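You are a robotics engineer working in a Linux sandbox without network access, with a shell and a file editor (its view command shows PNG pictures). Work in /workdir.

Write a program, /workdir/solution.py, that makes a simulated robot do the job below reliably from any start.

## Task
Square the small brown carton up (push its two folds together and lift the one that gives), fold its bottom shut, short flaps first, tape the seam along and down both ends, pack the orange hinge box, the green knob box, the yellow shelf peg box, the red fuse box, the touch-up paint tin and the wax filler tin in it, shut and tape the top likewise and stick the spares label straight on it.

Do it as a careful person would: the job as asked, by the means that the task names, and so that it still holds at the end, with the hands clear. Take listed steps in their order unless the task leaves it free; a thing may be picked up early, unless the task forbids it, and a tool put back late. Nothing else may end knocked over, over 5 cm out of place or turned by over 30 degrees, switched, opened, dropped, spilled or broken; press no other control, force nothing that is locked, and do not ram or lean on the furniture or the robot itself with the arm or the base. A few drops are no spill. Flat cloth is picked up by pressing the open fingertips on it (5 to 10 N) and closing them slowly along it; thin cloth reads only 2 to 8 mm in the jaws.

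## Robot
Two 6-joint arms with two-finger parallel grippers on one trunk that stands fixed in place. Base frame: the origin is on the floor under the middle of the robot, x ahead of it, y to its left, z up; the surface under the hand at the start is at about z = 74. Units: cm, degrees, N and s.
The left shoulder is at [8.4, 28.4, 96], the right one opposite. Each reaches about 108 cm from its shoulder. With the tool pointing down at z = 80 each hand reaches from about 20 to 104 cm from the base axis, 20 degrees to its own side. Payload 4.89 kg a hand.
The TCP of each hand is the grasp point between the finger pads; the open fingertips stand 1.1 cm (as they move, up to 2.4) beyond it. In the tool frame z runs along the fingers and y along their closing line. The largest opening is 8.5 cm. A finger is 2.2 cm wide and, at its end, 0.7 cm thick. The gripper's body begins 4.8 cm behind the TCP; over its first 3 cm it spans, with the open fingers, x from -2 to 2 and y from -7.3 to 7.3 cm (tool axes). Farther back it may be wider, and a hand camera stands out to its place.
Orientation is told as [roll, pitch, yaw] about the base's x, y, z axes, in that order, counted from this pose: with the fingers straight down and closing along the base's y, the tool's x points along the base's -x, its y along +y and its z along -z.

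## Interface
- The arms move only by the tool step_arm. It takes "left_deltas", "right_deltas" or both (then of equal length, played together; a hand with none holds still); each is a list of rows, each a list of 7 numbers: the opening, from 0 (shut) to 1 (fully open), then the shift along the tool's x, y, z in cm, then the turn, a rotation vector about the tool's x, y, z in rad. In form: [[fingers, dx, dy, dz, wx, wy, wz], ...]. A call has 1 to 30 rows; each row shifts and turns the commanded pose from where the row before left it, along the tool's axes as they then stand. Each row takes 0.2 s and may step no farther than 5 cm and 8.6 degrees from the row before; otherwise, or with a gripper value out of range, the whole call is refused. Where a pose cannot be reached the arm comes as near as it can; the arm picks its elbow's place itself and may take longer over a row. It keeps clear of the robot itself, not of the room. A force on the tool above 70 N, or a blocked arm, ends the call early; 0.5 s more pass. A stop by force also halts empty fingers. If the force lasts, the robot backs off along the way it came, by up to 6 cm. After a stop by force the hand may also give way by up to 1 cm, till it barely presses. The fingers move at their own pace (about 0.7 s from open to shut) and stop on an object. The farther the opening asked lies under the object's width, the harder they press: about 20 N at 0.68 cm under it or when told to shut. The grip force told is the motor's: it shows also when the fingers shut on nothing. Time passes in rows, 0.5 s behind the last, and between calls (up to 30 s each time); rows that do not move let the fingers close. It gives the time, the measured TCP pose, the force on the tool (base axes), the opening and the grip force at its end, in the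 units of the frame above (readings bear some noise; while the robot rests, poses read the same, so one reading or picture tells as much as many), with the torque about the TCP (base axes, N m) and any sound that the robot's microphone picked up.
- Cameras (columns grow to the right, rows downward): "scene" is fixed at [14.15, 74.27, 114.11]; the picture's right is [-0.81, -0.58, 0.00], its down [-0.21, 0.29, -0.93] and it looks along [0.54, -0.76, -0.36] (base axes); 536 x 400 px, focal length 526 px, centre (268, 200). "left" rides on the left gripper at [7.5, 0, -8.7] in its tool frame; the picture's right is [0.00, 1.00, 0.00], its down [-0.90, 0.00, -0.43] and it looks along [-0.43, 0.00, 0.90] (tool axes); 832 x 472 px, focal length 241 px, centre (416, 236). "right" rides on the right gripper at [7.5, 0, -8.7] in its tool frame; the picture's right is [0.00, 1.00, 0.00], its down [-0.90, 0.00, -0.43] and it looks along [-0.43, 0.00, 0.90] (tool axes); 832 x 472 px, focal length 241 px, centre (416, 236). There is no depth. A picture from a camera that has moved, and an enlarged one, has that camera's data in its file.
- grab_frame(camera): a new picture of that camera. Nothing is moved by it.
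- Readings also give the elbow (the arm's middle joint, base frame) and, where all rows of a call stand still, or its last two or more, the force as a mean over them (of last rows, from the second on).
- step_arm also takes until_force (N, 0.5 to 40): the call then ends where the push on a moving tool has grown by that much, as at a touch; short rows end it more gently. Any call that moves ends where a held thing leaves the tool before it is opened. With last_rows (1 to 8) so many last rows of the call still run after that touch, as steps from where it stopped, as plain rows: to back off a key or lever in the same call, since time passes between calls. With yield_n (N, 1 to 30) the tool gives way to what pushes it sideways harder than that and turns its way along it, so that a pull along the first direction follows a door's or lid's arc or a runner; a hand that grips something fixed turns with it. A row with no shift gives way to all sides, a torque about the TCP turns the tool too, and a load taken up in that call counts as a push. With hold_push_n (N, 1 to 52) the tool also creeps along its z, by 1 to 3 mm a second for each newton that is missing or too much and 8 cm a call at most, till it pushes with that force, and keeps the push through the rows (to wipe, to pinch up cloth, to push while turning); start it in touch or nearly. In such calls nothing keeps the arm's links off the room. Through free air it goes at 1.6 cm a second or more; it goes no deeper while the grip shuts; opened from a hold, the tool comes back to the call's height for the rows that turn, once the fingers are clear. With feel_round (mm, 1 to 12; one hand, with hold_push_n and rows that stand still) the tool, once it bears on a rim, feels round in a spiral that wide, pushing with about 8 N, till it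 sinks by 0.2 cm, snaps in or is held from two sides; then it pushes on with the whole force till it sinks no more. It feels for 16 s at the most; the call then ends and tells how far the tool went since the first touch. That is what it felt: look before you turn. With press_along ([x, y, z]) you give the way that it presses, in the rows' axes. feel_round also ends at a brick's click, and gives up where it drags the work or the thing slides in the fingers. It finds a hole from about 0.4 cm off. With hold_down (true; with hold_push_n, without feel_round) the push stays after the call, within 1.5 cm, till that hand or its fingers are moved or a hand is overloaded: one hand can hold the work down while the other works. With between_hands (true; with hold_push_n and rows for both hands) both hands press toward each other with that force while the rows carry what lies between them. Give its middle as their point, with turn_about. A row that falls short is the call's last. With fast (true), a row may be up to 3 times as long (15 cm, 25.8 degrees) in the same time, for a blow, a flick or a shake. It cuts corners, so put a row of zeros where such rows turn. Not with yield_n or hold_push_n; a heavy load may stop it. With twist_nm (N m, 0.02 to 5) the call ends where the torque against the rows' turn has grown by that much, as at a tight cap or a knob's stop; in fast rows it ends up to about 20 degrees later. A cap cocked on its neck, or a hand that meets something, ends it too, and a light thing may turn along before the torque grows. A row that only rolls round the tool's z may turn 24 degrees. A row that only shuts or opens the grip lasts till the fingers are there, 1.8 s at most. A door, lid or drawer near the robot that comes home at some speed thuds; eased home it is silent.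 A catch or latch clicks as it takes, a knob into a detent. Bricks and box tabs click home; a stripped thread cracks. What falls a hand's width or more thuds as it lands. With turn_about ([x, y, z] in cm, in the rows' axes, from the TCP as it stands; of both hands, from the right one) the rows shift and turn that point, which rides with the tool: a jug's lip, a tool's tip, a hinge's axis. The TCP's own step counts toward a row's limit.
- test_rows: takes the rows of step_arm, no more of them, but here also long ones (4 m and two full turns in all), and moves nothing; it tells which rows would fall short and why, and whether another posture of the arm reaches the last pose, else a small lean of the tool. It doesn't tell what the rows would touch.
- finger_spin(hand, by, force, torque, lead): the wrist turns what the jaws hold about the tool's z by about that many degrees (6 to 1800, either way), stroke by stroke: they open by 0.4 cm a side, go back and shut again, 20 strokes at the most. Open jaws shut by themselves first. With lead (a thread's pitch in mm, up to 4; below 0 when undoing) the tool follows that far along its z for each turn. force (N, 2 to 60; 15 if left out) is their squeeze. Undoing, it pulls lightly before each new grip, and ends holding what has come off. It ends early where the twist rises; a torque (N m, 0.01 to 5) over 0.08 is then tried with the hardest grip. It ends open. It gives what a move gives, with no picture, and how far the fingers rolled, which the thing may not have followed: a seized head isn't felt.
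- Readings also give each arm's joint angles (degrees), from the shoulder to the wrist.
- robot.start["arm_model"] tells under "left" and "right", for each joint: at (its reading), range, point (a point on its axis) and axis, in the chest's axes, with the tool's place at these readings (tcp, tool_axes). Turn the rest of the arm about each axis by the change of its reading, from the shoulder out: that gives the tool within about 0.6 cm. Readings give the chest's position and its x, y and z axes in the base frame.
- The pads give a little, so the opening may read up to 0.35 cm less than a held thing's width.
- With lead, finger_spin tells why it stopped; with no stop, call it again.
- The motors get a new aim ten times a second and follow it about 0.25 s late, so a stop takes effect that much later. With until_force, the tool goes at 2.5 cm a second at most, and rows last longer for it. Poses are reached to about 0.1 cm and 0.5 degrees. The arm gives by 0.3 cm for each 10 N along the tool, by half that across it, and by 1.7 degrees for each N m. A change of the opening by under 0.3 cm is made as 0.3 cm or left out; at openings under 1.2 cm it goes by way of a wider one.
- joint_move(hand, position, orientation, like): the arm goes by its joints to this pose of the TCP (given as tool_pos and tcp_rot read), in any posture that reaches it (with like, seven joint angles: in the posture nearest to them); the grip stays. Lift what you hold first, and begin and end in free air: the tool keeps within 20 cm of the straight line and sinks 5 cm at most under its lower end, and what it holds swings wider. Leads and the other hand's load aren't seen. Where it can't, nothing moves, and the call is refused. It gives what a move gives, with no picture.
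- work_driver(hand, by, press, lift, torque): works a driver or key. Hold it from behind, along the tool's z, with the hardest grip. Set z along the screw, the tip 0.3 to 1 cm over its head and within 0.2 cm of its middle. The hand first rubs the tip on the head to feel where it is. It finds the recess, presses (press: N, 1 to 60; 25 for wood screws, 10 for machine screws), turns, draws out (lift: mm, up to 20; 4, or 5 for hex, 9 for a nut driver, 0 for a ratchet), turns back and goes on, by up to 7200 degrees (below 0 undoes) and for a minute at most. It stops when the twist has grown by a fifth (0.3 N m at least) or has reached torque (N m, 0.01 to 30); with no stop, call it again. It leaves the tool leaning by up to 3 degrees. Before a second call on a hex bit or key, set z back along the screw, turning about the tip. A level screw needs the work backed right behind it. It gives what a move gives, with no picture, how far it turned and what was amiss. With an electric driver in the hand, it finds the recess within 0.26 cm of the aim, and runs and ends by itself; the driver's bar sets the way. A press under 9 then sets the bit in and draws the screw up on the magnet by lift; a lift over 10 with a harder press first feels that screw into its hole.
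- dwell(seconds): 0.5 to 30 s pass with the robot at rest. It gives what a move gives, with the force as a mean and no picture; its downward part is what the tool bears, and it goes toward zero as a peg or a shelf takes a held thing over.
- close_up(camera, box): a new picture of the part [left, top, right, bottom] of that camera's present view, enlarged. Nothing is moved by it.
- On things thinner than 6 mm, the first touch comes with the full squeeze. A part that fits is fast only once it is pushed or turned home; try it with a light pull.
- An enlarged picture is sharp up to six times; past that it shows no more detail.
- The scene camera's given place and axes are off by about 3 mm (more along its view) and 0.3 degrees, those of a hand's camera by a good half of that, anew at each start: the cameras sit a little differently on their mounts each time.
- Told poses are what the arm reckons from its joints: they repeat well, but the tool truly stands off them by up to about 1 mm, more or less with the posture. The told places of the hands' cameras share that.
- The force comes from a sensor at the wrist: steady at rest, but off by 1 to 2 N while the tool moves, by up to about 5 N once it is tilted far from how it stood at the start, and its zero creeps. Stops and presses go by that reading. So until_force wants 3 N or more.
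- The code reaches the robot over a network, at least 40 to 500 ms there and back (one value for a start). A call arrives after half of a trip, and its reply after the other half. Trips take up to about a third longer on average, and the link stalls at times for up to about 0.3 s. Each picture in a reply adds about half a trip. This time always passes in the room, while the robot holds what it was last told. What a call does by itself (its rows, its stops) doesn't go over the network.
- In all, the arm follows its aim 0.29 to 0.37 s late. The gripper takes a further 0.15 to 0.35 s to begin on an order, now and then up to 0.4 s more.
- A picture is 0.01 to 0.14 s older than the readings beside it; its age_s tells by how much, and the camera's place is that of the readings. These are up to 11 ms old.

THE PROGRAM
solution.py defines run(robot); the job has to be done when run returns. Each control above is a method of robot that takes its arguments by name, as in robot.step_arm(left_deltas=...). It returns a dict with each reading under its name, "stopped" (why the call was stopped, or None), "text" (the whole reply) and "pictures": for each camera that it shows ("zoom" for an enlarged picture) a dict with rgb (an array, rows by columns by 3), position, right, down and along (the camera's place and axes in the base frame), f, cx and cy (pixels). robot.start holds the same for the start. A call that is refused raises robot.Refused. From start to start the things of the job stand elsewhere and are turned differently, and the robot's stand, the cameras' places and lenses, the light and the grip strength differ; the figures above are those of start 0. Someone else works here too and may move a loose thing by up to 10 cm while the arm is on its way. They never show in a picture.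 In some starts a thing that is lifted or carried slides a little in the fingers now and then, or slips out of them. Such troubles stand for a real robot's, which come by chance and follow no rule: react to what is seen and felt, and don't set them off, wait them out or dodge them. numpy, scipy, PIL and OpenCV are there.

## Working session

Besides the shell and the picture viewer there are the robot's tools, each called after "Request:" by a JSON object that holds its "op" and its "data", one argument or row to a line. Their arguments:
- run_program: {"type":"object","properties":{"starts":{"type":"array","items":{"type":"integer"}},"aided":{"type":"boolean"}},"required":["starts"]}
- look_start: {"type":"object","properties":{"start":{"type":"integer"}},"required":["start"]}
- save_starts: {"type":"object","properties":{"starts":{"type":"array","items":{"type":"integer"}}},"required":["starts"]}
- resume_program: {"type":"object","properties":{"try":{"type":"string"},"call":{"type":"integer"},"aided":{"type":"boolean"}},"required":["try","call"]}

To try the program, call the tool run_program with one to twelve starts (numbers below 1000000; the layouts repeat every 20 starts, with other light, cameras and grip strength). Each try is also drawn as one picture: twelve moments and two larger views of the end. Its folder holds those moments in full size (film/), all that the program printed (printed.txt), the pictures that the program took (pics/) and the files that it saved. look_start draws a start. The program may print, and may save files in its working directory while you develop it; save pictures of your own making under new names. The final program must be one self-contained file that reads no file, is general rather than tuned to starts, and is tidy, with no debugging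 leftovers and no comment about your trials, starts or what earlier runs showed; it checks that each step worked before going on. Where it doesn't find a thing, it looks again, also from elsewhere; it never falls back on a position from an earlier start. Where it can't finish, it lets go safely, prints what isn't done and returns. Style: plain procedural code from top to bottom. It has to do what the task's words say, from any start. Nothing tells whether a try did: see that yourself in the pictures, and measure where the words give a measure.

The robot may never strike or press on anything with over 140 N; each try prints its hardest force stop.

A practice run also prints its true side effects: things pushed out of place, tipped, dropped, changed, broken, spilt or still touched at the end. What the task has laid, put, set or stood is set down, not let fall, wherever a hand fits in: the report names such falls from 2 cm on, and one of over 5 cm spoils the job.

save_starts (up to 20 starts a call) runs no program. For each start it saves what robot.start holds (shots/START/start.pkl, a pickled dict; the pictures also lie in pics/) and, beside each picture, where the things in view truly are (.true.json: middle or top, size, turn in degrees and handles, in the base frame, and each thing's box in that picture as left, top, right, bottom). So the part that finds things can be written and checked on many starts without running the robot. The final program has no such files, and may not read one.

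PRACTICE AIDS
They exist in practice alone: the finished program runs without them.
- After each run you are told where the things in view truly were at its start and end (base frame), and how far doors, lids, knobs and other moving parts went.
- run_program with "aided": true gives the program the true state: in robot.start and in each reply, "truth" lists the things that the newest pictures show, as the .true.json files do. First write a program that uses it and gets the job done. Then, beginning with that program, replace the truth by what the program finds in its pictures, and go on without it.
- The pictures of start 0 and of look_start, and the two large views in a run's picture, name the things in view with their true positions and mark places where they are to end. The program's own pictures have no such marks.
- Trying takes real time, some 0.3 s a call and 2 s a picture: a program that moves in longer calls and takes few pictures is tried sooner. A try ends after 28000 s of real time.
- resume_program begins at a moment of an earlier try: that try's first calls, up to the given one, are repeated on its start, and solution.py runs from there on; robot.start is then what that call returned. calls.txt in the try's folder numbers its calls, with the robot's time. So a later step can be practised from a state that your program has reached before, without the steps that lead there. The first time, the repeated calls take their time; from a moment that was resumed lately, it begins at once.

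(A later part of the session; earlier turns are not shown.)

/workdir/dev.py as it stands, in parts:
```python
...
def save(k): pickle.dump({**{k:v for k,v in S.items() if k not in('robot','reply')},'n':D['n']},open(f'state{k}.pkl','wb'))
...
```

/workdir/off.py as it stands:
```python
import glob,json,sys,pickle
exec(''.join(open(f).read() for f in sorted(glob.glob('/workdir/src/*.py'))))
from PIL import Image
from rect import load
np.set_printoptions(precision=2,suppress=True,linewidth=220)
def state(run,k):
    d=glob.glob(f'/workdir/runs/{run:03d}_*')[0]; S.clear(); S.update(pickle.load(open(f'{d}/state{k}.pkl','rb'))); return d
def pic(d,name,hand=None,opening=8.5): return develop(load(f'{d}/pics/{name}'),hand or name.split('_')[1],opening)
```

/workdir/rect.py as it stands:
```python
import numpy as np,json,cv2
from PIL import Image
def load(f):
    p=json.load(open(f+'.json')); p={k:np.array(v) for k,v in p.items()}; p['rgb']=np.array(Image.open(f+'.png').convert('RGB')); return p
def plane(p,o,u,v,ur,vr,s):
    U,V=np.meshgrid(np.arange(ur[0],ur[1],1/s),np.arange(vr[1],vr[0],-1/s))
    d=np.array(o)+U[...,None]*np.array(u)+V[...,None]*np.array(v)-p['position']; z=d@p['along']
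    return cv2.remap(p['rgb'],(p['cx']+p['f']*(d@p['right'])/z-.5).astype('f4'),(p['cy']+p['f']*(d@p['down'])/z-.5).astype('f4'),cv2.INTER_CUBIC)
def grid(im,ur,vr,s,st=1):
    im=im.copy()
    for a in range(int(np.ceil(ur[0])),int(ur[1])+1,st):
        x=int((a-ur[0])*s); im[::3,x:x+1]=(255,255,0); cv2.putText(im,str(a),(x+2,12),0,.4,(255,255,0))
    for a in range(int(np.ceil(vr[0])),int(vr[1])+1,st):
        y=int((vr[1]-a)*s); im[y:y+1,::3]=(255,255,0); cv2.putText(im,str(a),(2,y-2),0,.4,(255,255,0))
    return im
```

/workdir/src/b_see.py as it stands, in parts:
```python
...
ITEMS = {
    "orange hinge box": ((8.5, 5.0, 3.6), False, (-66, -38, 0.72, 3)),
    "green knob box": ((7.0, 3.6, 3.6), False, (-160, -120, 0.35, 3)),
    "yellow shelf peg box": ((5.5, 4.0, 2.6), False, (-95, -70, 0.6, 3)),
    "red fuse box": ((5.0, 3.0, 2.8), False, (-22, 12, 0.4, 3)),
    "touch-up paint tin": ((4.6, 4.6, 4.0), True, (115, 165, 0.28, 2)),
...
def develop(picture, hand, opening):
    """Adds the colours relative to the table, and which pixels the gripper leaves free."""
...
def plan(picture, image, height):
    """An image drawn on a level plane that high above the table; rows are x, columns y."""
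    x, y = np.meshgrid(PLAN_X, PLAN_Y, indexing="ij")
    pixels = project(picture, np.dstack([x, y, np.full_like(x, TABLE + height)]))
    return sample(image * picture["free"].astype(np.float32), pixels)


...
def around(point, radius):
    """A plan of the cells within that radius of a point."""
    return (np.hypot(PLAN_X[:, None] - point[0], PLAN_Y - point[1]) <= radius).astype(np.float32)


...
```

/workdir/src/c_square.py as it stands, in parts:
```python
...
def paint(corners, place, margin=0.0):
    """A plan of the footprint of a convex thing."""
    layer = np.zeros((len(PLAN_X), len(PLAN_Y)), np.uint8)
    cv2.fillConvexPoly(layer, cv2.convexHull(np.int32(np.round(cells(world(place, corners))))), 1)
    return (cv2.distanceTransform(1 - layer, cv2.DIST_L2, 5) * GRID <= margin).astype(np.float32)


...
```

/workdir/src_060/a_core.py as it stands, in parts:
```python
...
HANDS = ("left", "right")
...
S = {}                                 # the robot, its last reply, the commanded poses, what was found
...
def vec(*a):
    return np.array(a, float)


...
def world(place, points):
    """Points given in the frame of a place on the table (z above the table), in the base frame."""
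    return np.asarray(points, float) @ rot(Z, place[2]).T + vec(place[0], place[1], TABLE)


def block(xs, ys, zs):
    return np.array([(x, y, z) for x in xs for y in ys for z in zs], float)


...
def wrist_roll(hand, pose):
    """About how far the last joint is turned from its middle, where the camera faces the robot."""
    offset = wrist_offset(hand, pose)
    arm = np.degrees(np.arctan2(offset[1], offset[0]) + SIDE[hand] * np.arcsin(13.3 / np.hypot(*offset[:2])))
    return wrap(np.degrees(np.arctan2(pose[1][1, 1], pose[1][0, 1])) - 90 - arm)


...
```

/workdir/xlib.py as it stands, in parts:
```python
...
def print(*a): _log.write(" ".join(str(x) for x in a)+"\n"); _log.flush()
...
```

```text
truly, at the start (base frame, cm): small brown carton middle [71.9, 0.1, 74.2], turned -90.0 degrees; orange hinge box middle [73.1, 18.4, 75.8], turned 17.0 degrees; small brown carton inside top [67.5, 0.1, 81.6], turned -90.0 degrees; green knob box middle [68.4, 28.8, 75.8], turned -98.0 degrees; yellow shelf peg box middle [85.2, 32.7, 75.3], turned -114.0 degrees; red fuse box middle [63.9, 18.2, 75.4], turned -167.0 degrees; touch-up paint tin middle [84.5, 16.4, 76.0], turned -20.0 degrees; wax filler tin middle [97.4, 32.5, 75.2], turned 23.0 degrees; spares label middle [89.5, -52.2, 81.5], turned -51.0 degrees; small brown carton right bottom flap middle [63.7, -17.7, 74.4], turned to -0.0 degrees (shut 90.0, open 0.0); small brown carton back bottom flap middle [63.3, -14.5, 75.1], turned to 0.0 degrees (shut 90.0, open 0.0); small brown carton back wall middle [72.0, -14.4, 75.1], turned to 178.0 degrees (shut 90.0, open 0.0); blue tape gun middle [76.5, -35.8, 76.9], turned -1.0 degrees; small brown carton back top flap middle [80.8, -14.4, 75.1], turned to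 0.0 degrees (shut 90.0, open 0.0); small brown carton front bottom flap middle [63.2, 0.0, 74.2], turned to 0.0 degrees (shut 90.0, open 0.0); small brown carton left bottom flap middle [63.6, 3.3, 74.8], turned to 0.0 degrees (shut 90.0, open 0.0)
truly, at the end (base frame, cm): small brown carton middle [66.9, 1.3, 79.2], turned 90.0 degrees; orange hinge box middle [73.1, 18.4, 75.8], turned 17.0 degrees; small brown carton inside top [74.4, 1.3, 74.8], turned 90.0 degrees; green knob box middle [68.4, 28.8, 75.8], turned -98.0 degrees; yellow shelf peg box middle [85.2, 32.7, 75.3], turned -114.0 degrees; red fuse box middle [63.9, 18.2, 75.4], turned -167.0 degrees; touch-up paint tin middle [84.5, 16.4, 76.0], turned -20.0 degrees; wax filler tin middle [75.2, 4.3, 75.9], turned 127.0 degrees; spares label middle [89.5, -52.2, 81.5], turned -51.0 degrees; small brown carton right top flap middle [74.4, 12.0, 87.6], turned to -0.0 degrees (shut 90.0, open 0.0); small brown carton left top flap middle [74.3, -9.4, 87.6], turned to 0.0 degrees (shut 90.0, open 0.0); small brown carton back top flap middle [81.8, 1.3, 88.0], turned to 0.3 degrees (shut 90.0, open 0.0); small brown carton front top flap middle [67.0, 1.3, 88.0], turned to 0.9 degrees (shut 90.0, open 0.0); small brown carton right wall middle [74.4, 12.0, 79.2], turned to 89.7 degrees (shut 90.0, open 0.0); small brown carton left wall middle [74.3, -9.4, 79.2], turned to 89.7 degrees (shut 90.0, open 0.0); small brown carton back wall middle [81.8, 1.3, 79.2], turned to 90.3 degrees (shut 90.0, open 0.0)
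truly, parts that move: small brown carton right bottom flap turns from 90 (shut) to 0 (open) degrees: -0 at the start, -0 to 171 on the way, 90 at the end; small brown carton back bottom flap turns from 90 (shut) to 0 (open) degrees: 0 at the start, 0 to 90.3 on the way, 90.3 at the end; small brown carton back wall turns from 90 (shut) to 0 (open) degrees: 178 at the start, 45 to 178 on the way, 90.3 at the end; small brown carton back top flap turns from 90 (shut) to 0 (open) degrees: 0 at the start, 0 to 0.9 on the way, 0.3 at the end; small brown carton front bottom flap turns from 90 (shut) to 0 (open) degrees: 0 at the start, 0 to 90.3 on the way, 90.3 at the end; small brown carton left bottom flap turns from 90 (shut) to 0 (open) degrees: 0 at the start, 0 to 154.1 on the way, 90 at the end; small brown carton left wall turns from 90 (shut) to 0 (open) degrees: 2 at the start, 2 to 135 on the way, 89.7 at the end; small brown carton left top flap turns from 90 (shut) to 0 (open) degrees: 0 at the start, 0 to 0 on the way, 0 at the end
Trouble at the step 'pack it': rig drop.
Trouble at the step 'pack it': a hand did not get to its place (out of reach).
Trouble at the step 'pack it': a hand did not get to its place (out of reach).
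Trouble at the step 'pack it': a hand did not get to its place (out of reach).
Trouble at the step 'pack it': a hand did not get to its place (out of reach).
Trouble at the step 'pack it': a hand did not get to its place (out of reach).
Trouble at the step 'pack it': a hand did not get to its place (out of reach).
Trouble at the step 'pack it': a hand did not get to its place (out of reach).
Trouble at the step 'pack it': a hand did not get to its place (out of reach).
Trouble at the step 'pack it': a hand did not get to its place (out of reach).
Trouble at the step 'pack it': a hand did not get to its place (out of reach).
Trouble at the step 'pack it': a hand did not get to its place (out of reach).
Trouble at the step 'pack it': a hand did not get to its place (out of reach).
Trouble at the step 'pack it': a hand did not get to its place (out of reach).
Trouble at the step 'pack it': a hand did not get to its place (out of reach).
Trouble at the step 'pack it': a hand did not get to its place (out of reach).
Trouble at the step 'pack it': a hand did not get to its place (out of reach).
Trouble at the step 'pack it': a hand did not get to its place (out of reach).
Trouble at the step 'pack it': a hand did not get to its place (out of reach).
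Trouble at the step 'pack it': a hand did not get to its place (out of reach).
Not done: pack it.

start 27: the program ran to its end; ended at 2397 s after 1308 calls; force stops 0; side effects: spares paint was dropped, not set down; spares knobs was dropped, not set down; spares fuses was dropped, not set down; green knob box was let fall 20 cm into its place; red fuse box was let fall 17 cm into its place; touch-up paint tin was let fall 18 cm into its place; picture: runs/061_start27/film.png
truly, at the start (base frame, cm): small brown carton middle [61.6, 15.7, 74.2], turned -87.0 degrees; orange hinge box middle [52.3, 42.0, 75.8], turned -4.0 degrees; small brown carton inside top [57.2, 15.5, 81.6], turned -87.0 degrees; green knob box middle [73.0, 43.8, 75.8], turned 26.0 degrees; yellow shelf peg box middle [82.8, -3.8, 75.3], turned -104.0 degrees; red fuse box middle [68.1, 34.7, 75.4], turned -1.0 degrees; touch-up paint tin middle [84.5, 9.7, 76.0], turned -86.0 degrees; wax filler tin middle [86.3, 36.2, 75.2], turned -140.0 degrees; spares label middle [66.3, -49.1, 81.5], turned -101.0 degrees; small brown carton back wall middle [62.3, 1.2, 75.1], turned to 178.0 degrees (shut 90.0, open 0.0); small brown carton back top flap middle [71.0, 1.6, 75.1], turned to 0.0 degrees (shut 90.0, open 0.0); small brown carton right bottom flap middle [54.1, -2.4, 74.4], turned to -0.0 degrees (shut 90.0, open 0.0); small brown carton back bottom flap middle [53.5, 0.8, 75.1], turned to 0.0 degrees (shut 90.0, open 0.0); blue tape gun middle [72.6, -32.9, 76.9], turned -6.0 degrees; small brown carton front top flap middle [70.4, 16.1, 74.2], turned to 0.0 degrees (shut 90.0, open 0.0); small brown carton front bottom flap middle [52.9, 15.3, 74.2], turned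 to 0.0 degrees (shut 90.0, open 0.0)
truly, at the end (base frame, cm): small brown carton middle [57.1, 1.4, 79.2], turned 83.0 degrees; orange hinge box middle [60.9, 0.9, 76.5], turned 83.0 degrees; small brown carton inside top [64.5, 0.4, 74.8], turned 83.0 degrees; green knob box middle [67.7, 0.2, 76.3], turned 83.0 degrees; yellow shelf peg box middle [65.2, -7.1, 76.0], turned -8.0 degrees; red fuse box middle [67.9, 0.0, 79.5], turned 83.0 degrees; touch-up paint tin middle [68.2, 6.3, 76.7], turned 155.0 degrees; wax filler tin middle [63.9, 8.4, 75.9], turned 50.0 degrees; spares label middle [66.3, -49.1, 81.5], turned -101.0 degrees; small brown carton left top flap middle [63.1, -10.4, 87.6], turned to -0.5 degrees (shut 90.0, open 0.0); small brown carton back top flap middle [71.9, -0.9, 88.0], turned to -1.3 degrees (shut 90.0, open 0.0); small brown carton front top flap middle [57.0, 1.4, 88.0], turned to -1.3 degrees (shut 90.0, open 0.0); small brown carton left wall middle [63.1, -10.3, 79.2], turned to 91.2 degrees (shut 90.0, open 0.0); small brown carton right top flap middle [65.8, 10.8, 87.6], turned to -0.0 degrees (shut 90.0, open 0.0); small brown carton back wall middle [71.8, -0.9, 79.2], turned to 88.8 degrees (shut 90.0, open 0.0); small brown carton left bottom flap middle [63.6, -6.7, 74.5], turned to 89.7 degrees (shut 90.0, open 0.0)
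truly, parts that move: small brown carton back wall turns from 90 (shut) to 0 (open) degrees: 178 at the start, 45 to 178 on the way, 88.8 at the end; small brown carton back top flap turns from 90 (shut) to 0 (open) degrees: 0 at the start, -4 to 1.1 on the way, -1.3 at the end; small brown carton right bottom flap turns from 90 (shut) to 0 (open) degrees: -0 at the start, -0 to 160.3 on the way, 89.7 at the end; small brown carton back bottom flap turns from 90 (shut) to 0 (open) degrees: 0 at the start, 0 to 90.4 on the way, 89.9 at the end; small brown carton front top flap turns from 90 (shut) to 0 (open) degrees: 0 at the start, -2.7 to 1 on the way, -1.3 at the end; small brown carton front bottom flap turns from 90 (shut) to 0 (open) degrees: 0 at the start, 0 to 90.3 on the way, 89.9 at the end; small brown carton left bottom flap turns from 90 (shut) to 0 (open) degrees: 0 at the start, 0 to 166.6 on the way, 89.7 at the end; small brown carton left wall turns from 90 (shut) to 0 (open) degrees: 2 at the start, 2 to 135 on the way, 91.2 at the end
Trouble at the step 'pack it': rig drop.
Trouble at the step 'pack it': rig drop.
Trouble at the step 'pack it': the yellow shelf peg box slipped out of the fingers.
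Trouble at the step 'pack it': rig drop.
Trouble at the step 'pack it': the orange hinge box slipped out of the fingers.
Trouble at the step 'pack it': the orange hinge box could not be picked up.
Trouble at the step 'pack it': rig drop.
Trouble at the step 'pack it': the green knob box slipped out of the fingers.
Trouble at the step 'pack it': the green knob box slipped out of the fingers.
Trouble at the step 'pack it': rig drop.
Trouble at the step 'pack it': rig drop.
Trouble at the step 'pack it': the touch-up paint tin could not be picked up.
Trouble at the step 'pack it': the touch-up paint tin could not be picked up.
Trouble at the step 'pack it': the touch-up paint tin could not be picked up.
Trouble at the step 'pack it': the touch-up paint tin could not be picked up.
Trouble at the step 'pack it': the touch-up paint tin could not be picked up.
Trouble at the step 'pack it': the touch-up paint tin could not be picked up.
Trouble at the step 'pack it': the touch-up paint tin could not be picked up.
Trouble at the step 'pack it': the touch-up paint tin could not be picked up.
Trouble at the step 'pack it': the touch-up paint tin could not be picked up.
Not done: pack it.

start 31: the program ran to its end; ended at 660 s after 371 calls; force stops 0; side effects: spares wax was dropped, not set down; wax filler tin was let fall 20 cm into its place; picture: runs/061_start31/film.png
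truly, at the start (base frame, cm): small brown carton middle [72.1, 3.6, 74.2], turned -83.0 degrees; orange hinge box middle [69.3, 29.6, 75.8], turned -65.0 degrees; small brown carton inside top [67.6, 3.1, 81.6], turned -83.0 degrees; green knob box middle [87.6, 36.4, 75.8], turned -102.0 degrees; yellow shelf peg box middle [79.6, 38.3, 75.3], turned 142.0 degrees; red fuse box middle [98.0, 27.5, 75.4], turned 36.0 degrees; touch-up paint tin middle [88.8, 22.5, 76.0], turned -40.0 degrees; wax filler tin middle [98.6, 17.3, 75.2], turned -92.0 degrees; spares label middle [93.6, -47.8, 81.5], turned -75.0 degrees; small brown carton back bottom flap middle [65.1, -11.8, 75.1], turned to 0.0 degrees (shut 90.0, open 0.0); small brown carton back wall middle [73.8, -10.8, 75.1], turned to 178.0 degrees (shut 90.0, open 0.0); small brown carton front bottom flap middle [63.4, 2.6, 74.2], turned to 0.0 degrees (shut 90.0, open 0.0); small brown carton left bottom flap middle [63.4, 5.9, 74.8], turned to 0.0 degrees (shut 90.0, open 0.0); small brown carton left wall middle [71.7, 6.9, 74.8], turned to 2.0 degrees (shut 90.0, open 0.0); small brown carton left top flap middle [80.0, 7.9, 74.8], turned to 0.0 degrees (shut 90.0, open 0.0); small brown carton back top flap middle [82.5, -9.7, 75.1], turned to 0.0 degrees (shut 90.0, open 0.0)
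truly, at the end (base frame, cm): small brown carton middle [66.7, 3.2, 79.2], turned 91.0 degrees; orange hinge box middle [69.3, 29.6, 75.8], turned -65.0 degrees; small brown carton inside top [74.2, 3.2, 74.8], turned 91.0 degrees; green knob box middle [87.6, 36.4, 75.8], turned -102.0 degrees; yellow shelf peg box middle [79.6, 38.3, 75.3], turned 142.0 degrees; red fuse box middle [98.0, 27.5, 75.4], turned 36.0 degrees; touch-up paint tin middle [88.8, 22.5, 76.0], turned -40.0 degrees; wax filler tin middle [74.4, 4.6, 75.8], turned 17.0 degrees; spares label middle [93.6, -47.8, 81.5], turned -75.0 degrees; small brown carton right top flap middle [74.1, 13.7, 87.6], turned to -0.0 degrees (shut 90.0, open 0.0); small brown carton left top flap middle [74.3, -7.6, 87.6], turned to 0.0 degrees (shut 90.0, open 0.0); small brown carton back top flap middle [81.5, 2.9, 88.0], turned to 1.2 degrees (shut 90.0, open 0.0); small brown carton front top flap middle [66.8, 3.2, 88.0], turned to 0.6 degrees (shut 90.0, open 0.0); small brown carton right wall middle [74.1, 13.7, 79.2], turned to 91.5 degrees (shut 90.0, open 0.0); small brown carton left wall middle [74.3, -7.6, 79.2], turned to 91.5 degrees (shut 90.0, open 0.0); small brown carton back wall middle [81.6, 2.9, 79.2], turned to 88.5 degrees (shut 90.0, open 0.0)
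truly, parts that move: small brown carton back bottom flap turns from 90 (shut) to 0 (open) degrees: 0 at the start, 0 to 90.3 on the way, 90.3 at the end; small brown carton back wall turns from 90 (shut) to 0 (open) degrees: 178 at the start, 45 to 178 on the way, 88.5 at the end; small brown carton front bottom flap turns from 90 (shut) to 0 (open) degrees: 0 at the start, 0 to 90.3 on the way, 90.3 at the end; small brown carton left bottom flap turns from 90 (shut) to 0 (open) degrees: 0 at the start, 0 to 162.7 on the way, 90 at the end; small brown carton left wall turns from 90 (shut) to 0 (open) degrees: 2 at the start, 2 to 135 on the way, 91.5 at the end; small brown carton left top flap turns from 90 (shut) to 0 (open) degrees: 0 at the start, 0 to 0 on the way, 0 at the end; small brown carton back top flap turns from 90 (shut) to 0 (open) degrees: 0 at the start, 0 to 2.1 on the way, 1.2 at the end; small brown carton right top flap turns from 90 (shut) to 0 (open) degrees: -0 at the start, -0 to -0 on the way, -0 at the end
Trouble at the step 'pack it': rig drop.
Trouble at the step 'pack it': a hand did not get to its place (out of reach).
Trouble at the step 'pack it': a hand did not get to its place (out of reach).
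Trouble at the step 'pack it': a hand did not get to its place (out of reach).
Trouble at the step 'pack it': a hand did not get to its place (out of reach).
Trouble at the step 'pack it': a hand did not get to its place (out of reach).
Trouble at the step 'pack it': a hand did not get to its place (out of reach).
Trouble at the step 'pack it': a hand did not get to its place (out of reach).
Trouble at the step 'pack it': a hand did not get to its place (out of reach).
Trouble at the step 'pack it': a hand did not get to its place (out of reach).
Trouble at the step 'pack it': a hand did not get to its place (out of reach).
Trouble at the step 'pack it': a hand did not get to its place (out of reach).
Trouble at the step 'pack it': a hand did not get to its place (out of reach).
Trouble at the step 'pack it': a hand did not get to its place (out of reach).
Trouble at the step 'pack it': a hand did not get to its place (out of reach).
Trouble at the step 'pack it': a hand did not get to its place (out of reach).
Trouble at the step 'pack it': a hand did not get to its place (out of reach).
Trouble at the step 'pack it': a hand did not get to its place (out of reach).
Trouble at the step 'pack it': a hand did not get to its place (out of reach).
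Trouble at the step 'pack it': a hand did not get to its place (out of reach).
Not done: pack it.

start 34: the program ran to its end; ended at 1564 s after 763 calls; force stops 0; side effects: spares pegs was dropped, not set down; yellow shelf peg box was let fall 20 cm into its place; picture: runs/061_start34/film.png
truly, at the start (base frame, cm): small brown carton middle [68.5, 19.4, 74.2], turned -75.0 degrees; orange hinge box middle [92.6, 39.8, 75.8], turned -120.0 degrees; small brown carton inside top [64.2, 18.2, 81.6], turned -75.0 degrees; green knob box middle [75.1, 46.4, 75.8], turned 102.0 degrees; yellow shelf peg box middle [68.5, 38.7, 75.3], turned 5.0 degrees; red fuse box middle [89.1, 22.3, 75.4], turned 97.0 degrees; touch-up paint tin middle [81.3, 37.6, 76.0], turned -142.0 degrees; wax filler tin middle [88.2, 55.5, 75.2], turned 39.0 degrees; spares label middle [66.3, -30.7, 81.5], turned -103.0 degrees; small brown carton back bottom flap middle [63.8, 3.1, 75.1], turned to 0.0 degrees (shut 90.0, open 0.0); small brown carton back wall middle [72.2, 5.4, 75.1], turned to 178.0 degrees (shut 90.0, open 0.0); blue tape gun middle [74.1, -15.3, 76.9], turned 3.0 degrees; small brown carton front bottom flap middle [60.0, 17.1, 74.2], turned to 0.0 degrees (shut 90.0, open 0.0); small brown carton back top flap middle [80.7, 7.7, 75.1], turned to 0.0 degrees (shut 90.0, open 0.0); small brown carton left bottom flap middle [59.5, 20.4, 74.8], turned to 0.0 degrees (shut 90.0, open 0.0); label dispenser middle [67.7, -31.1, 77.7], turned -103.0 degrees
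truly, at the end (base frame, cm): small brown carton middle [61.5, 6.8, 79.3], turned 88.0 degrees; orange hinge box middle [92.6, 39.8, 75.8], turned -120.0 degrees; small brown carton inside top [68.9, 6.5, 74.8], turned 88.0 degrees; green knob box middle [75.1, 46.4, 75.8], turned 102.0 degrees; yellow shelf peg box middle [73.1, 6.2, 75.6], turned 9.0 degrees; red fuse box middle [89.1, 22.3, 75.4], turned 97.0 degrees; touch-up paint tin middle [81.3, 37.6, 76.0], turned -142.0 degrees; wax filler tin middle [69.9, 13.4, 75.9], turned 128.0 degrees; spares label middle [66.3, -30.7, 81.5], turned -103.0 degrees; small brown carton right top flap middle [69.3, 17.0, 87.6], turned to -0.1 degrees (shut 90.0, open 0.0); small brown carton left top flap middle [68.5, -4.4, 87.6], turned to 0.0 degrees (shut 90.0, open 0.0); small brown carton back top flap middle [76.4, 5.7, 88.0], turned to -1.4 degrees (shut 90.0, open 0.0); small brown carton front top flap middle [61.4, 6.8, 88.0], turned to -1.4 degrees (shut 90.0, open 0.0); small brown carton right wall middle [69.3, 17.0, 79.3], turned to 91.9 degrees (shut 90.0, open 0.0); small brown carton left wall middle [68.5, -4.4, 79.3], turned to 91.9 degrees (shut 90.0, open 0.0); small brown carton back wall middle [76.3, 5.7, 79.2], turned to 88.1 degrees (shut 90.0, open 0.0)
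truly, parts that move: small brown carton back bottom flap turns from 90 (shut) to 0 (open) degrees: 0 at the start, 0 to 90.3 on the way, 89.9 at the end; small brown carton back wall turns from 90 (shut) to 0 (open) degrees: 178 at the start, 45 to 178 on the way, 88.1 at the end; small brown carton front bottom flap turns from 90 (shut) to 0 (open) degrees: 0 at the start, 0 to 90.3 on the way, 90 at the end; small brown carton back top flap turns from 90 (shut) to 0 (open) degrees: 0 at the start, -4 to 1.2 on the way, -1.4 at the end; small brown carton left bottom flap turns from 90 (shut) to 0 (open) degrees: 0 at the start, 0 to 167.3 on the way, 89.7 at the end; small brown carton left wall turns from 90 (shut) to 0 (open) degrees: 2 at the start, 2 to 135 on the way, 91.9 at the end; small brown carton left top flap turns from 90 (shut) to 0 (open) degrees: 0 at the start, 0 to 0 on the way, 0 at the end; small brown carton right wall turns from 90 (shut) to 0 (open) degrees: 2 at the start, 2 to 135 on the way, 91.9 at the end
Trouble at the step 'pack it': rig drop.
Trouble at the step 'pack it': rig drop.
Trouble at the step 'pack it': the yellow shelf peg box slipped out of the fingers.
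Trouble at the step 'pack it': the yellow shelf peg box could not be picked up.
Trouble at the step 'pack it': the yellow shelf peg box could not be picked up.
Trouble at the step 'pack it': the yellow shelf peg box could not be picked up.
Trouble at the step 'pack it': the yellow shelf peg box could not be picked up.
Trouble at the step 'pack it': a hand did not get to its place (out of reach).
Trouble at the step 'pack it': a hand did not get to its place (out of reach).
Trouble at the step 'pack it': a hand did not get to its place (out of reach).
Trouble at the step 'pack it': a hand did not get to its place (out of reach).
Trouble at the step 'pack it': a hand did not get to its place (out of reach).
Trouble at the step 'pack it': a hand did not get to its place (out of reach).
Trouble at the step 'pack it': a hand did not get to its place (out of reach).
Trouble at the step 'pack it': a hand did not get to its place (out of reach).
Trouble at the step 'pack it': a hand did not get to its place (out of reach).
Trouble at the step 'pack it': a hand did not get to its place (out of reach).
Trouble at the step 'pack it': a hand did not get to its place (out of reach).
Trouble at the step 'pack it': a hand did not get to its place (out of reach).
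Trouble at the step 'pack it': a hand did not get to its place (out of reach).
Not done: pack it.
```

```bash
cd /workdir; awk '/== 6/{f=1} f' runs/061_start27/log.txt | grep -E "DROP|see_in|fish|FAILED|lower|put_in|take_item|drag" | cut -c1-125 | head -75
```

```text
  #261 take_item wax span 5.0 w 4.96 o 4.70 F 18 suits True
DROP wax filler tin call 263
FAILED #264 Failed('rig drop')
  #296 see_in_carton wax 1.3,1.5,2.9 h-90  TRUE wax 1.0,1.4,1.8 y-45 t5
  #322 see_in_carton wax 2.4,0.0,1.9 h45  TRUE wax 2.2,0.1,1.6 y-45 t0
  #330 fish_out wax True w 5.08 F 17
  #330 take_item wax span 5.0 w 5.08 o 4.74 F 17 suits False
  #335 lower 0.39 F 0.3,-1.1,-2.5
  #344 take_item wax span 5.0 w 4.91 o 4.70 F 18 suits True
  #351 lower 0.06 F -0.6,-1.8,-3.1
  #354 put_in 
  #362 take_item yel span 4.0 w 3.96 o 3.70 F 9 suits True
DROP yellow shelf peg box call 364
FAILED #365 Failed('rig drop')
  #397 see_in_carton yel -3.7,-4.2,2.6 h-60  TRUE yel -3.8,-4.3,2.0 y122 t180
  #404 fish_out yel True w 5.73 F 16
  #404 take_item yel span 5.5 w 5.73 o 5.88 F 16 suits False
FAILED #407 Failed('the yellow shelf peg box slipped out of the fingers')
  #427 take_item yel span 5.5 w 5.45 o 4.88 F 15 suits True
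  #434 lower 0.03 F 0.4,-0.3,-1.3
  #437 put_in 
  #444 take_item ora span 5.0 w 4.96 o 4.70 F 10 suits True
DROP orange hinge box call 446
FAILED #447 Failed('rig drop')
  #479 see_in_carton ora 3.0,-0.2,5.7 h77  TRUE ora 2.2,-0.1,2.5 y-126 t0
  #499 see_in_carton ora 2.3,-0.6,6.3 h75  TRUE ora 2.3,-0.1,2.5 y-126 t0
  #518 see_in_carton ora 2.6,-1.1,3.5 h74  TRUE ora 2.3,-0.1,2.5 y-126 t0
  #529 see_in_carton ora 2.7,-0.2,4.3 h55  TRUE ora 2.3,-0.1,2.5 y-126 t0
FAILED #538 Failed('the orange hinge box slipped out of the fingers')
  #570 see_in_carton ora 2.7,-0.2,5.5 h71  TRUE ora 2.0,0.1,2.5 y-127 t0
  #590 see_in_carton ora 3.3,-0.9,2.5 h54  TRUE ora 2.1,-0.0,2.5 y-127 t0
  #599 see_in_carton ora 3.1,-0.3,5.3 h77  TRUE ora 2.1,-0.0,2.5 y-127 t0
  #621 see_in_carton ora 3.0,-0.1,5.7 h70  TRUE ora 2.4,0.1,2.5 y-128 t0
  #641 see_in_carton ora 3.1,-0.2,5.5 h72  TRUE ora 2.3,0.1,2.5 y-128 t0
  #657 fish_out ora False w 6.40 F 0
FAILED #657 Failed('the orange hinge box could not be picked up')
  #689 see_in_carton ora 3.1,-0.3,4.9 h72  TRUE ora 2.0,0.1,2.5 y-129 t0
  #709 see_in_carton ora 2.8,-0.1,4.5 h53  TRUE ora 2.5,-0.1,2.5 y-128 t0
  #718 fish_out ora True w 4.91 F 23
  #718 take_item ora span 5.0 w 4.91 o 4.42 F 23 suits False
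  #722 lower 2.03 F 0.0,-1.1,-4.1
  #732 take_item ora span 5.0 w 4.96 o 4.70 F 9 suits True
  #739 lower 0.02 F 1.1,-0.8,-6.2
  #742 put_in 
  #749 take_item gre span 3.6 w 3.56 o 3.30 F 9 suits True
DROP green knob box call 751
FAILED #752 Failed('rig drop')
  #784 see_in_carton gre 3.4,0.0,3.9 h-90  TRUE gre 3.4,-0.1,2.3 y-92 t90
  #800 see_in_carton gre 4.1,0.1,3.7 h-90  TRUE gre 4.0,-0.1,2.3 y-90 t90
  #826 see_in_carton gre 3.6,-1.4,3.7 h-90  TRUE gre 3.6,-1.6,2.3 y-94 t90
FAILED #840 Failed('the green knob box slipped out of the fingers')
  #872 see_in_carton gre 4.2,-0.1,3.9 h83  TRUE gre 4.2,-0.1,2.3 y-97 t90
FAILED #885 Failed('the green knob box slipped out of the fingers')
  #917 see_in_carton gre 4.2,-0.1,3.7 h82  TRUE gre 4.1,-0.2,2.3 y-98 t90
  #926 fish_out gre True w 6.92 F 15
  #926 take_item gre span 7.0 w 6.92 o 6.42 F 15 suits False
  #931 lower 1.59 F 0.8,-0.3,-3.6
  #940 take_item gre span 3.6 w 3.60 o 3.30 F 9 suits True
  #947 lower -0.00 F 1.0,-0.5,-2.8
  #950 put_in 
  #957 take_item red span 3.0 w 3.00 o 2.70 F 9 suits True
DROP red fuse box call 959
FAILED #960 Failed('rig drop')
  #992 see_in_carton red 0.3,1.9,6.7 h48  TRUE red 0.4,1.9,5.7 y-133 t0
  #1001 fish_out red True w 2.95 F 8
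  #1001 take_item red span 3.0 w 2.95 o 2.74 F 8 suits False
  #1005 lower 1.13 F 1.1,-0.5,-3.4
  #1014 take_item red span 3.0 w 2.95 o 2.70 F 9 suits True
  #1021 lower -0.10 F 0.3,-0.3,-2.9
  #1024 put_in 
  #1031 take_item tou span 4.6 w 4.56 o 4.30 F 19 suits True
DROP touch-up paint tin call 1033
FAILED #1034 Failed('rig drop')
  #1064 see_in_carton tou None  TRUE tou 2.8,6.4,2.7 y155 t0
  #1064 fish_out tou False w 8.48 F 0
```

```bash
cd /workdir && for s in 82 23 31; do awk '/== 6/{f=1} f' runs/061_start$s/log.txt | grep -A8 "DROP" | cut -c1-125 | head -9; done; awk '/== 6/{f=1} f' runs/061_start85/log.txt | grep -E "drag|see_item ora" | cut -c1-100 | head
```

```text
DROP wax filler tin call 274
   #275 heard: thud
FAILED #275 Failed('rig drop')
== 6 pack it (call 279, clock 548, real 640) 
   #280 left off 10.45 F 0.5,-1.1,-1.1
   #280 right off 8.83 F 1.0,0.6,0.4
   #281 left off 9.49 F 0.3,-0.4,-1.4
   #281 right off 7.81 F 1.6,1.2,0.6
   #282 left off 8.41 F -0.2,-0.5,-1.7
DROP wax filler tin call 260
   #261 heard: thud
FAILED #261 Failed('rig drop')
== 6 pack it (call 265, clock 478, real 553) 
   #266 left off 9.13 F 0.6,-1.0,-0.4
   #266 right off 9.46 F 1.2,-0.2,0.7
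   #267 left off 8.84 F 0.0,-1.2,-0.7
   #267 right off 8.97 F 1.6,-0.1,0.1
   #268 left off 8.57 F 0.3,-0.7,-0.7
DROP wax filler tin call 271
   #272 heard: thud
FAILED #272 Failed('rig drop')
== 6 pack it (call 276, clock 550, real 621) 
   #277 left off 9.99 F -0.4,-0.8,0.3
   #277 right off 8.85 F 0.2,-0.6,0.4
   #278 left off 9.36 F -0.3,-0.5,-0.3
   #278 right off 7.91 F -0.2,-0.3,0.4
   #279 left off 8.01 F -0.6,-0.4,-0.6
  #269 see_item ora err -0.32,0.03,1.37
  #293 see_item ora err -0.30,0.08,1.63
  #426 see_item ora err -0.32,0.03,1.21
  #556 see_item ora err -0.37,0.05,1.09
  #596 see_item ora err -0.26,0.04,1.46
  #654 see_item ora err -0.02,-0.00,0.81
  #668 see_item ora err 0.01,-0.05,0.39
  #687 see_item ora None
  #689 see_item ora None
  #691 see_item ora None
```

```bash
cd /workdir && python3 - <<'EOF'
from off import *
import glob
for s in (23,82,31,34,20):
    d=f'runs/061_start{s}'
    fs=sorted(glob.glob(d+'/stateF*.pkl'),key=lambda f:int(f.split('F')[1][:-4]))
    for f in (fs[:3] if s in(23,82,31) else fs[-2:]):
        st=pickle.load(open(f,'rb')); S.update(st)
        print(s,f[-10:],'carton',st['carton'],*[f"{h} {st[h][0]} x{st[h][1][:,0]} z{st[h][1][:,2]} roll {wrist_roll(h,st[h]):.0f}" for h in HANDS])
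EOF
cat kin.py | head -50; awk '/== 6/{f=1} f' runs/061_start23/log.txt | sed -n 14,30p | cut -c1-150
```

```text
23 teF261.pkl carton [74.3   1.17 -0.01] left [75.08  4.38 98.  ] x[ 0.04 -0.91 -0.42] z[-0.02  0.42 -0.91] roll 119 right [ 74.3  -20.83 119.  ] x[-0.   -0.95 -0.31] z[-0.    0.31 -0.95] roll 90
23 teF268.pkl carton [74.3   1.17 -0.01] left [ 74.66   6.65 109.99] x[ 0.58 -0.75 -0.31] z[-0.08  0.33 -0.94] roll 148 right [ 74.37 -18.86 116.91] x[-0.   -0.95 -0.31] z[-0.    0.31 -0.95] roll 88
23 teF273.pkl carton [74.3   1.17 -0.01] left [ 74.27   7.82 109.82] x[ 0.76 -0.58 -0.28] z[-0.14  0.28 -0.95] roll 161 right [ 74.42 -17.6  115.67] x[-0.   -0.95 -0.31] z[-0.01  0.31 -0.95] roll 87
82 teF275.pkl carton [74.23  3.06  1.44] left [73.59  3.84 98.  ] x[ 0.17 -0.89 -0.42] z[-0.08  0.42 -0.91] roll 127 right [ 74.23 -18.94 119.  ] x[ 0.   -0.95 -0.31] z[ 0.    0.31 -0.95] roll 88
82 teF282.pkl carton [74.23  3.06  1.44] left [ 73.65   8.72 110.  ] x[ 0.89 -0.37 -0.27] z[-0.21  0.19 -0.96] roll 174 right [ 74.26 -15.69 115.72] x[ 0.   -0.95 -0.31] z[-0.01  0.31 -0.95] roll 86
82 teF287.pkl carton [74.23  3.06  1.44] left [ 73.79   9.23 110.03] x[ 0.89 -0.36 -0.27] z[-0.22  0.17 -0.96] roll 174 right [ 74.23 -14.8  114.78] x[-0.   -0.95 -0.31] z[-0.    0.31 -0.95] roll 85
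31 teF272.pkl carton [74.41  3.25  0.37] left [74.97  4.79 98.  ] x[ 0.18 -0.89 -0.42] z[-0.09  0.41 -0.91] roll 127 right [ 74.41 -18.75 119.  ] x[-0.   -0.95 -0.31] z[-0.    0.31 -0.95] roll 88
31 teF279.pkl carton [74.41  3.25  0.37] left [ 74.53   9.29 110.02] x[ 0.89 -0.37 -0.25] z[-0.19  0.2  -0.96] roll 174 right [ 74.43 -15.31 115.4 ] x[-0.   -0.95 -0.31] z[ 0.    0.31 -0.95] roll 85
31 teF284.pkl carton [74.41  3.25  0.37] left [ 74.64   9.74 110.06] x[ 0.9  -0.36 -0.25] z[-0.2   0.17 -0.96] roll 174 right [ 74.43 -14.45 114.61] x[-0.   -0.95 -0.31] z[ 0.    0.31 -0.95] roll 85
34 teF756.pkl carton [68.79  6.35  2.58] left [ 70.29  15.37 110.4 ] x[ 0.95 -0.19  0.23] z[ 0.18 -0.26 -0.95] roll 172 right [ 68.73  -8.   111.22] x[-0.   -0.95 -0.31] z[ 0.01  0.31 -0.95] roll 78
34 teF761.pkl carton [68.79  6.35  2.58] left [ 70.28  15.65 110.41] x[ 0.96 -0.18  0.23] z[ 0.18 -0.26 -0.95] roll 172 right [ 68.74  -8.   111.22] x[ 0.   -0.95 -0.31] z[-0.    0.31 -0.95] roll 79
20 teF879.pkl carton [59.44 -2.37  4.73] left [ 61.33   3.76 110.25] x[ 0.87 -0.39  0.31] z[ 0.22 -0.26 -0.94] roll 173 right [ 59.42 -17.44 111.95] x[ 0.   -0.95 -0.31] z[ 0.    0.31 -0.95] roll 86
20 teF884.pkl carton [59.44 -2.37  4.73] left [ 61.35   4.14 110.22] x[ 0.87 -0.39  0.31] z[ 0.21 -0.27 -0.94] roll 172 right [ 59.43 -17.2  111.74] x[ 0.   -0.95 -0.31] z[ 0.    0.31 -0.95] roll 86
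import numpy as np,pickle
from scipy.spatial.transform import Rotation as Rot
np.set_printoptions(precision=1,suppress=True,linewidth=200)
D=pickle.load(open('/workdir/shots/0/start.pkl','rb')); M=D['arm_model']; CH=np.array([0,0,96.])
J=[0,1,3,4,5,6]
R0=np.diag([-1.,1,-1])
def ori(*r): return Rot.from_euler('xyz',r,degrees=True).as_matrix()@R0
def rot(axis,deg):
    axis=np.array(axis,float); return Rot.from_rotvec(axis/np.linalg.norm(axis)*np.radians(deg)).as_matrix()
X,Y,Z=np.eye(3); A=lambda *a: np.array(a,float)
def unit(v): return np.array(v,float)/np.linalg.norm(v)
def axes(z,y):
    z=unit(z); y=unit(np.array(y,float)-z*(z@np.array(y,float))); return np.column_stack([np.cross(y,z),y,z])
def rod(a,t):
    K=np.array([[0,-a[2],a[1]],[a[2],0,-a[0]],[-a[1],a[0],0]]); return np.eye(3)+np.sin(t)*K+(1-np.cos(t))*K@K
def fk(h,q):
    m=M[h]; R=np.eye(3); t=CH.copy(); P=[];Ax=[]
    for k,j in enumerate(J):
        a=unit(m['axis'][j]); p=np.array(m['point'][j]); P.append(R@p+t); Ax.append(R@a)
        r=rod(a,np.radians(q[k]-m['at'][j])); t=R@(p-r@p)+t; R=R@r
    return R@np.array(m['tcp'])+t,R@np.array(m['tool_axes']).T,np.array(P),np.array(Ax)
def home(h): return np.array([M[h]['at'][j] for j in J])
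LIM=np.array([M['left']['range'][j] for j in J])
def ik(h,p,R,q=None,it=60):
    q=home(h) if q is None else np.array(q,float)
    for i in range(it):
        a,Ra,P,Ax=fk(h,q); e=np.r_[p-a,20*Rot.from_matrix(R@Ra.T).as_rotvec()]
        if np.linalg.norm(e)<.01: break
        Jm=np.vstack([np.cross(Ax,a-P).T,20*Ax.T]); d=Jm.T@np.linalg.solve(Jm@Jm.T+.5*np.eye(6),e)
        d*=min(1,.3/np.abs(d).max()); q=q+np.degrees(d)
    return q,np.linalg.norm(e)
def track(h,poses,q=None):
    q=home(h) if q is None else q; out=[]
    for p,R in poses:
        a,Ra=fk(h,q)[:2]; dv=Rot.from_matrix(Ra.T@R).as_rotvec(); n=int(max(np.linalg.norm(dv)/.15,np.linalg.norm(p-a)/5))+1
        for k in range(1,n+1): q,e=ik(h,a+(p-a)*k/n,Ra@Rot.from_rotvec(dv*k/n).as_matrix(),q,20)
        out.append((q,e))
    return out
def show(h,poses,q=None):
    for (p,R),(q,e) in zip(poses,track(h,poses,q)):
        P=fk(h,q)[2]
        print(p,'q',q,'ERR' if e>.1 else '','LIM' if ((q<LIM[:,0])|(q>LIM[:,1])).any() else '','elb',P[2],'w1',P[3],'w2',P[4])
    return q
== 6 pack it (call 265, clock 478, real 553) 
   #266 left off 9.13 F 0.6,-1.0,-0.4
   #266 right off 9.46 F 1.2,-0.2,0.7
   #267 left off 8.84 F 0.0,-1.2,-0.7
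   #267 right off 8.97 F 1.6,-0.1,0.1
   #268 left off 8.57 F 0.3,-0.7,-0.7
   #268 right off 8.55 F 1.3,-0.3,0.7
FAILED #268 Failed('a hand did not get to its place (out of reach)')
== 6 pack it (call 270, clock 483, real 558) {'left': (0, 'j3', 266), 'right': (49, 'j3', 266)}
   #271 left off 8.19 F 0.0,-0.9,-0.2
   #271 right off 8.09 F 0.6,0.2,0.2
   #272 left off 7.87 F 0.5,-1.0,-0.7
   #272 right off 7.67 F 1.8,0.5,-0.2
   #273 left off 7.42 F -0.3,-0.8,-0.6
   #273 right off 6.78 F 0.7,-0.8,-0.3
FAILED #273 Failed('a hand did not get to its place (out of reach)')
== 6 pack it (call 276, clock 489, real 563) {'left': (0, 'j3', 273), 'right': (50, 'j3', 271)}
```

```bash
cd /workdir && cat > fishdata.py <<'EOF'
from off import *
import re,os
def cases(run):
    out=[]
    for d in sorted(glob.glob(f'runs/{run:03d}_start*')):
        pics=sorted(glob.glob(d+'/pics/*_left.png'),key=lambda f:int(os.path.basename(f).split('_')[0]))
        fs=sorted(glob.glob(d+'/stateF*.pkl'),key=lambda f:int(f.split('F')[1][:-4]))
        if not fs: continue
        st=pickle.load(open(fs[-1],'rb')); tc={k:v for k,v in st.items() if k[0]=='table colour'}
        inside=[]
        for p in pics:
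            j=json.load(open(p[:-4]+'.json'))
            if abs(j['position'][2]-106.7)<.4 and abs(j['along'][1]+.43)<.03 and abs(j['along'][0])<.12: inside.append((p,j))
        lines=[l for l in open(d+'/log.txt') if 'see_in_carton' in l or 'see_carton' in l]
        k=0; carton=None; seen=set()
        for l in lines:
            if 'see_carton' in l:
                m=re.search(r'see_carton ([-\d.]+),([-\d.]+),([-\d.]+)',l)
                if m: carton=vec(*map(float,m.groups()))
                continue
            m=re.search(r'see_in_carton (\w+) (.*)TRUE (.*)',l); name=[n for n in ITEMS if n[:3]==m[1]][0]
            n=int(l.split()[0][1:])
            out.append(dict(d=d,name=name,carton=carton,est=m[2],true=m[3],tc=tc,n=n))
        # pictures: by call order
        idx=0
        for c in [c for c in out if c['d']==d]:
            if idx>=len(inside): c['pics']=[]; continue
            two=idx+1<len(inside) and inside[idx+1][1]['position'][1]-inside[idx][1]['position'][1]>8
            c['pics']=[p for p,_ in inside[idx:idx+1+two]]; idx+=1+two
    return out
if __name__=='__main__':
    from PIL import ImageDraw
    cs=cases(61); print(len(cs)); sel=[];seen=set()
    for c in cs:
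        if (c['d'],c['name']) not in seen and c['pics']: seen.add((c['d'],c['name'])); sel.append(c)
    M=Image.new('RGB',(1440,240*((len(sel)+3)//4)))
    for k,c in enumerate(sel):
        for i,p in enumerate(c['pics']):
            im=Image.open(p).convert('RGB').crop((326,30,506,270)).point(lambda v:min(255,int(v*1.7)))
            M.paste(im,((k%4)*360+180*i,(k//4)*240))
        ImageDraw.Draw(M).text(((k%4)*360,(k//4)*240),c['d'][-2:]+' '+c['est']+'\n'+c['true'],fill=(255,255,0))
    M.save('v/a.png')
EOF
python3 fishdata.py
```

```text
207
```

View /workdir/v/a.png

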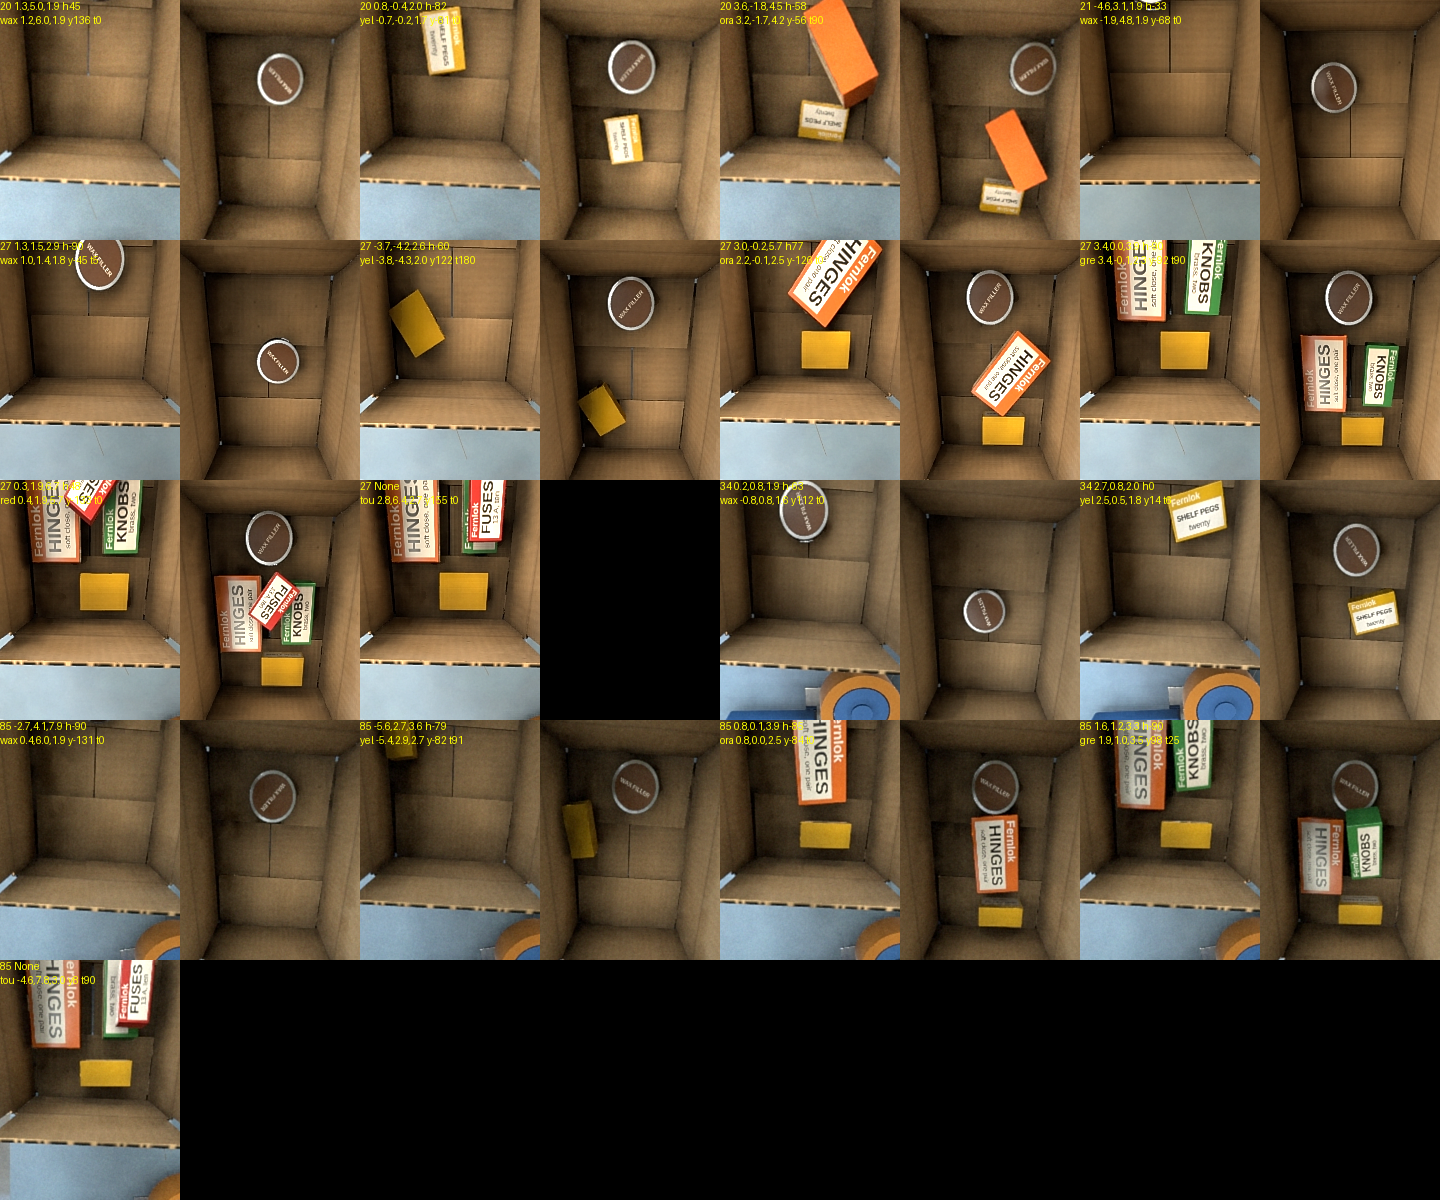

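```bash
cd /workdir && python3 - <<'EOF'
from fishdata import *
cs=cases(61); seen=set()
for c in cs:
    if (c['d'],c['name']) in seen or len(c['pics'])<2: continue
    seen.add((c['d'],c['name']))
    S.clear(); S.update(c['tc']); S['middle']=5.4
    p=develop(load(c['pics'][1][:-4]),'left',8.5)
    t=vec(*map(float,c['true'].split()[1].split(',')))
    inner=paint(block((-7,7),(-10,10),(0,)),c['carton'])>0
    at=world(c['carton'],t); own=around(at,1.6)>0; rest=inner&(around(at,6)==0)
    H,Sa,Li=(plan(p,p[k],t[2]+1) for k in('hue','saturation','light'))
    q=lambda a:np.percentile(a,(5,50,95)).round(2)
    print(c['d'][-2:],c['name'][:3],'own h',q(H[own]).round(),'s',q(Sa[own]),'l',q(Li[own]),'| rest h',q(H[rest]).round(),'s',q(Sa[rest]),'l',q(Li[rest])) if c['name'][:3] in('wax','yel') else 0
EOF
```

```text
20 wax own h [-46. -42. -37.] s [0.19 0.37 0.45] l [-1.04 -0.96 -0.38] | rest h [-63. -57. -52.] s [0.36 0.41 0.69] l [-2.33 -0.97 -0.52]
20 yel own h [-68. -58. -51.] s [0.07 0.09 0.52] l [-0.14  0.04  0.16] | rest h [-63. -57. -37.] s [0.21 0.39 0.65] l [-2.24 -0.97 -0.47]
21 wax own h [-45. -40. -24.] s [0.15 0.32 0.48] l [-1.21 -1.01 -0.61] | rest h [-60. -58. -51.] s [0.38 0.41 0.61] l [-2.14 -0.84 -0.41]
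27 wax own h [-44. -41. -37.] s [0.2  0.39 0.48] l [-0.9  -0.75 -0.22] | rest h [-61. -58. -45.] s [0.37 0.42 0.63] l [-2.36 -1.01 -0.44]
27 yel own h [-82. -81. -80.] s [1.5  1.75 1.86] l [-0.88 -0.47 -0.26] | rest h [-60. -57. -35.] s [0.22 0.4  0.58] l [-2.04 -0.75 -0.3 ]
34 wax own h [-44. -40. -30.] s [0.17 0.28 0.51] l [-0.93 -0.65 -0.23] | rest h [-61. -57. -51.] s [0.33 0.38 0.63] l [-2.22 -0.78 -0.3 ]
34 yel own h [-78. -62. -55.] s [0.06 0.07 1.15] l [0.06 0.25 0.43] | rest h [-61. -57. -41.] s [0.3  0.42 0.65] l [-2.19 -1.05 -0.33]
85 wax own h [-51. -46. -42.] s [0.2  0.48 0.57] l [-1.22 -1.03 -0.47] | rest h [-62. -57. -51.] s [0.37 0.41 0.6 ] l [-2.17 -0.8  -0.43]
85 yel own h [-80. -79. -74.] s [1.28 1.58 1.77] l [-1.42 -1.05 -0.79] | rest h [-61. -57. -46.] s [0.35 0.41 0.53] l [-1.92 -0.79 -0.46]
```

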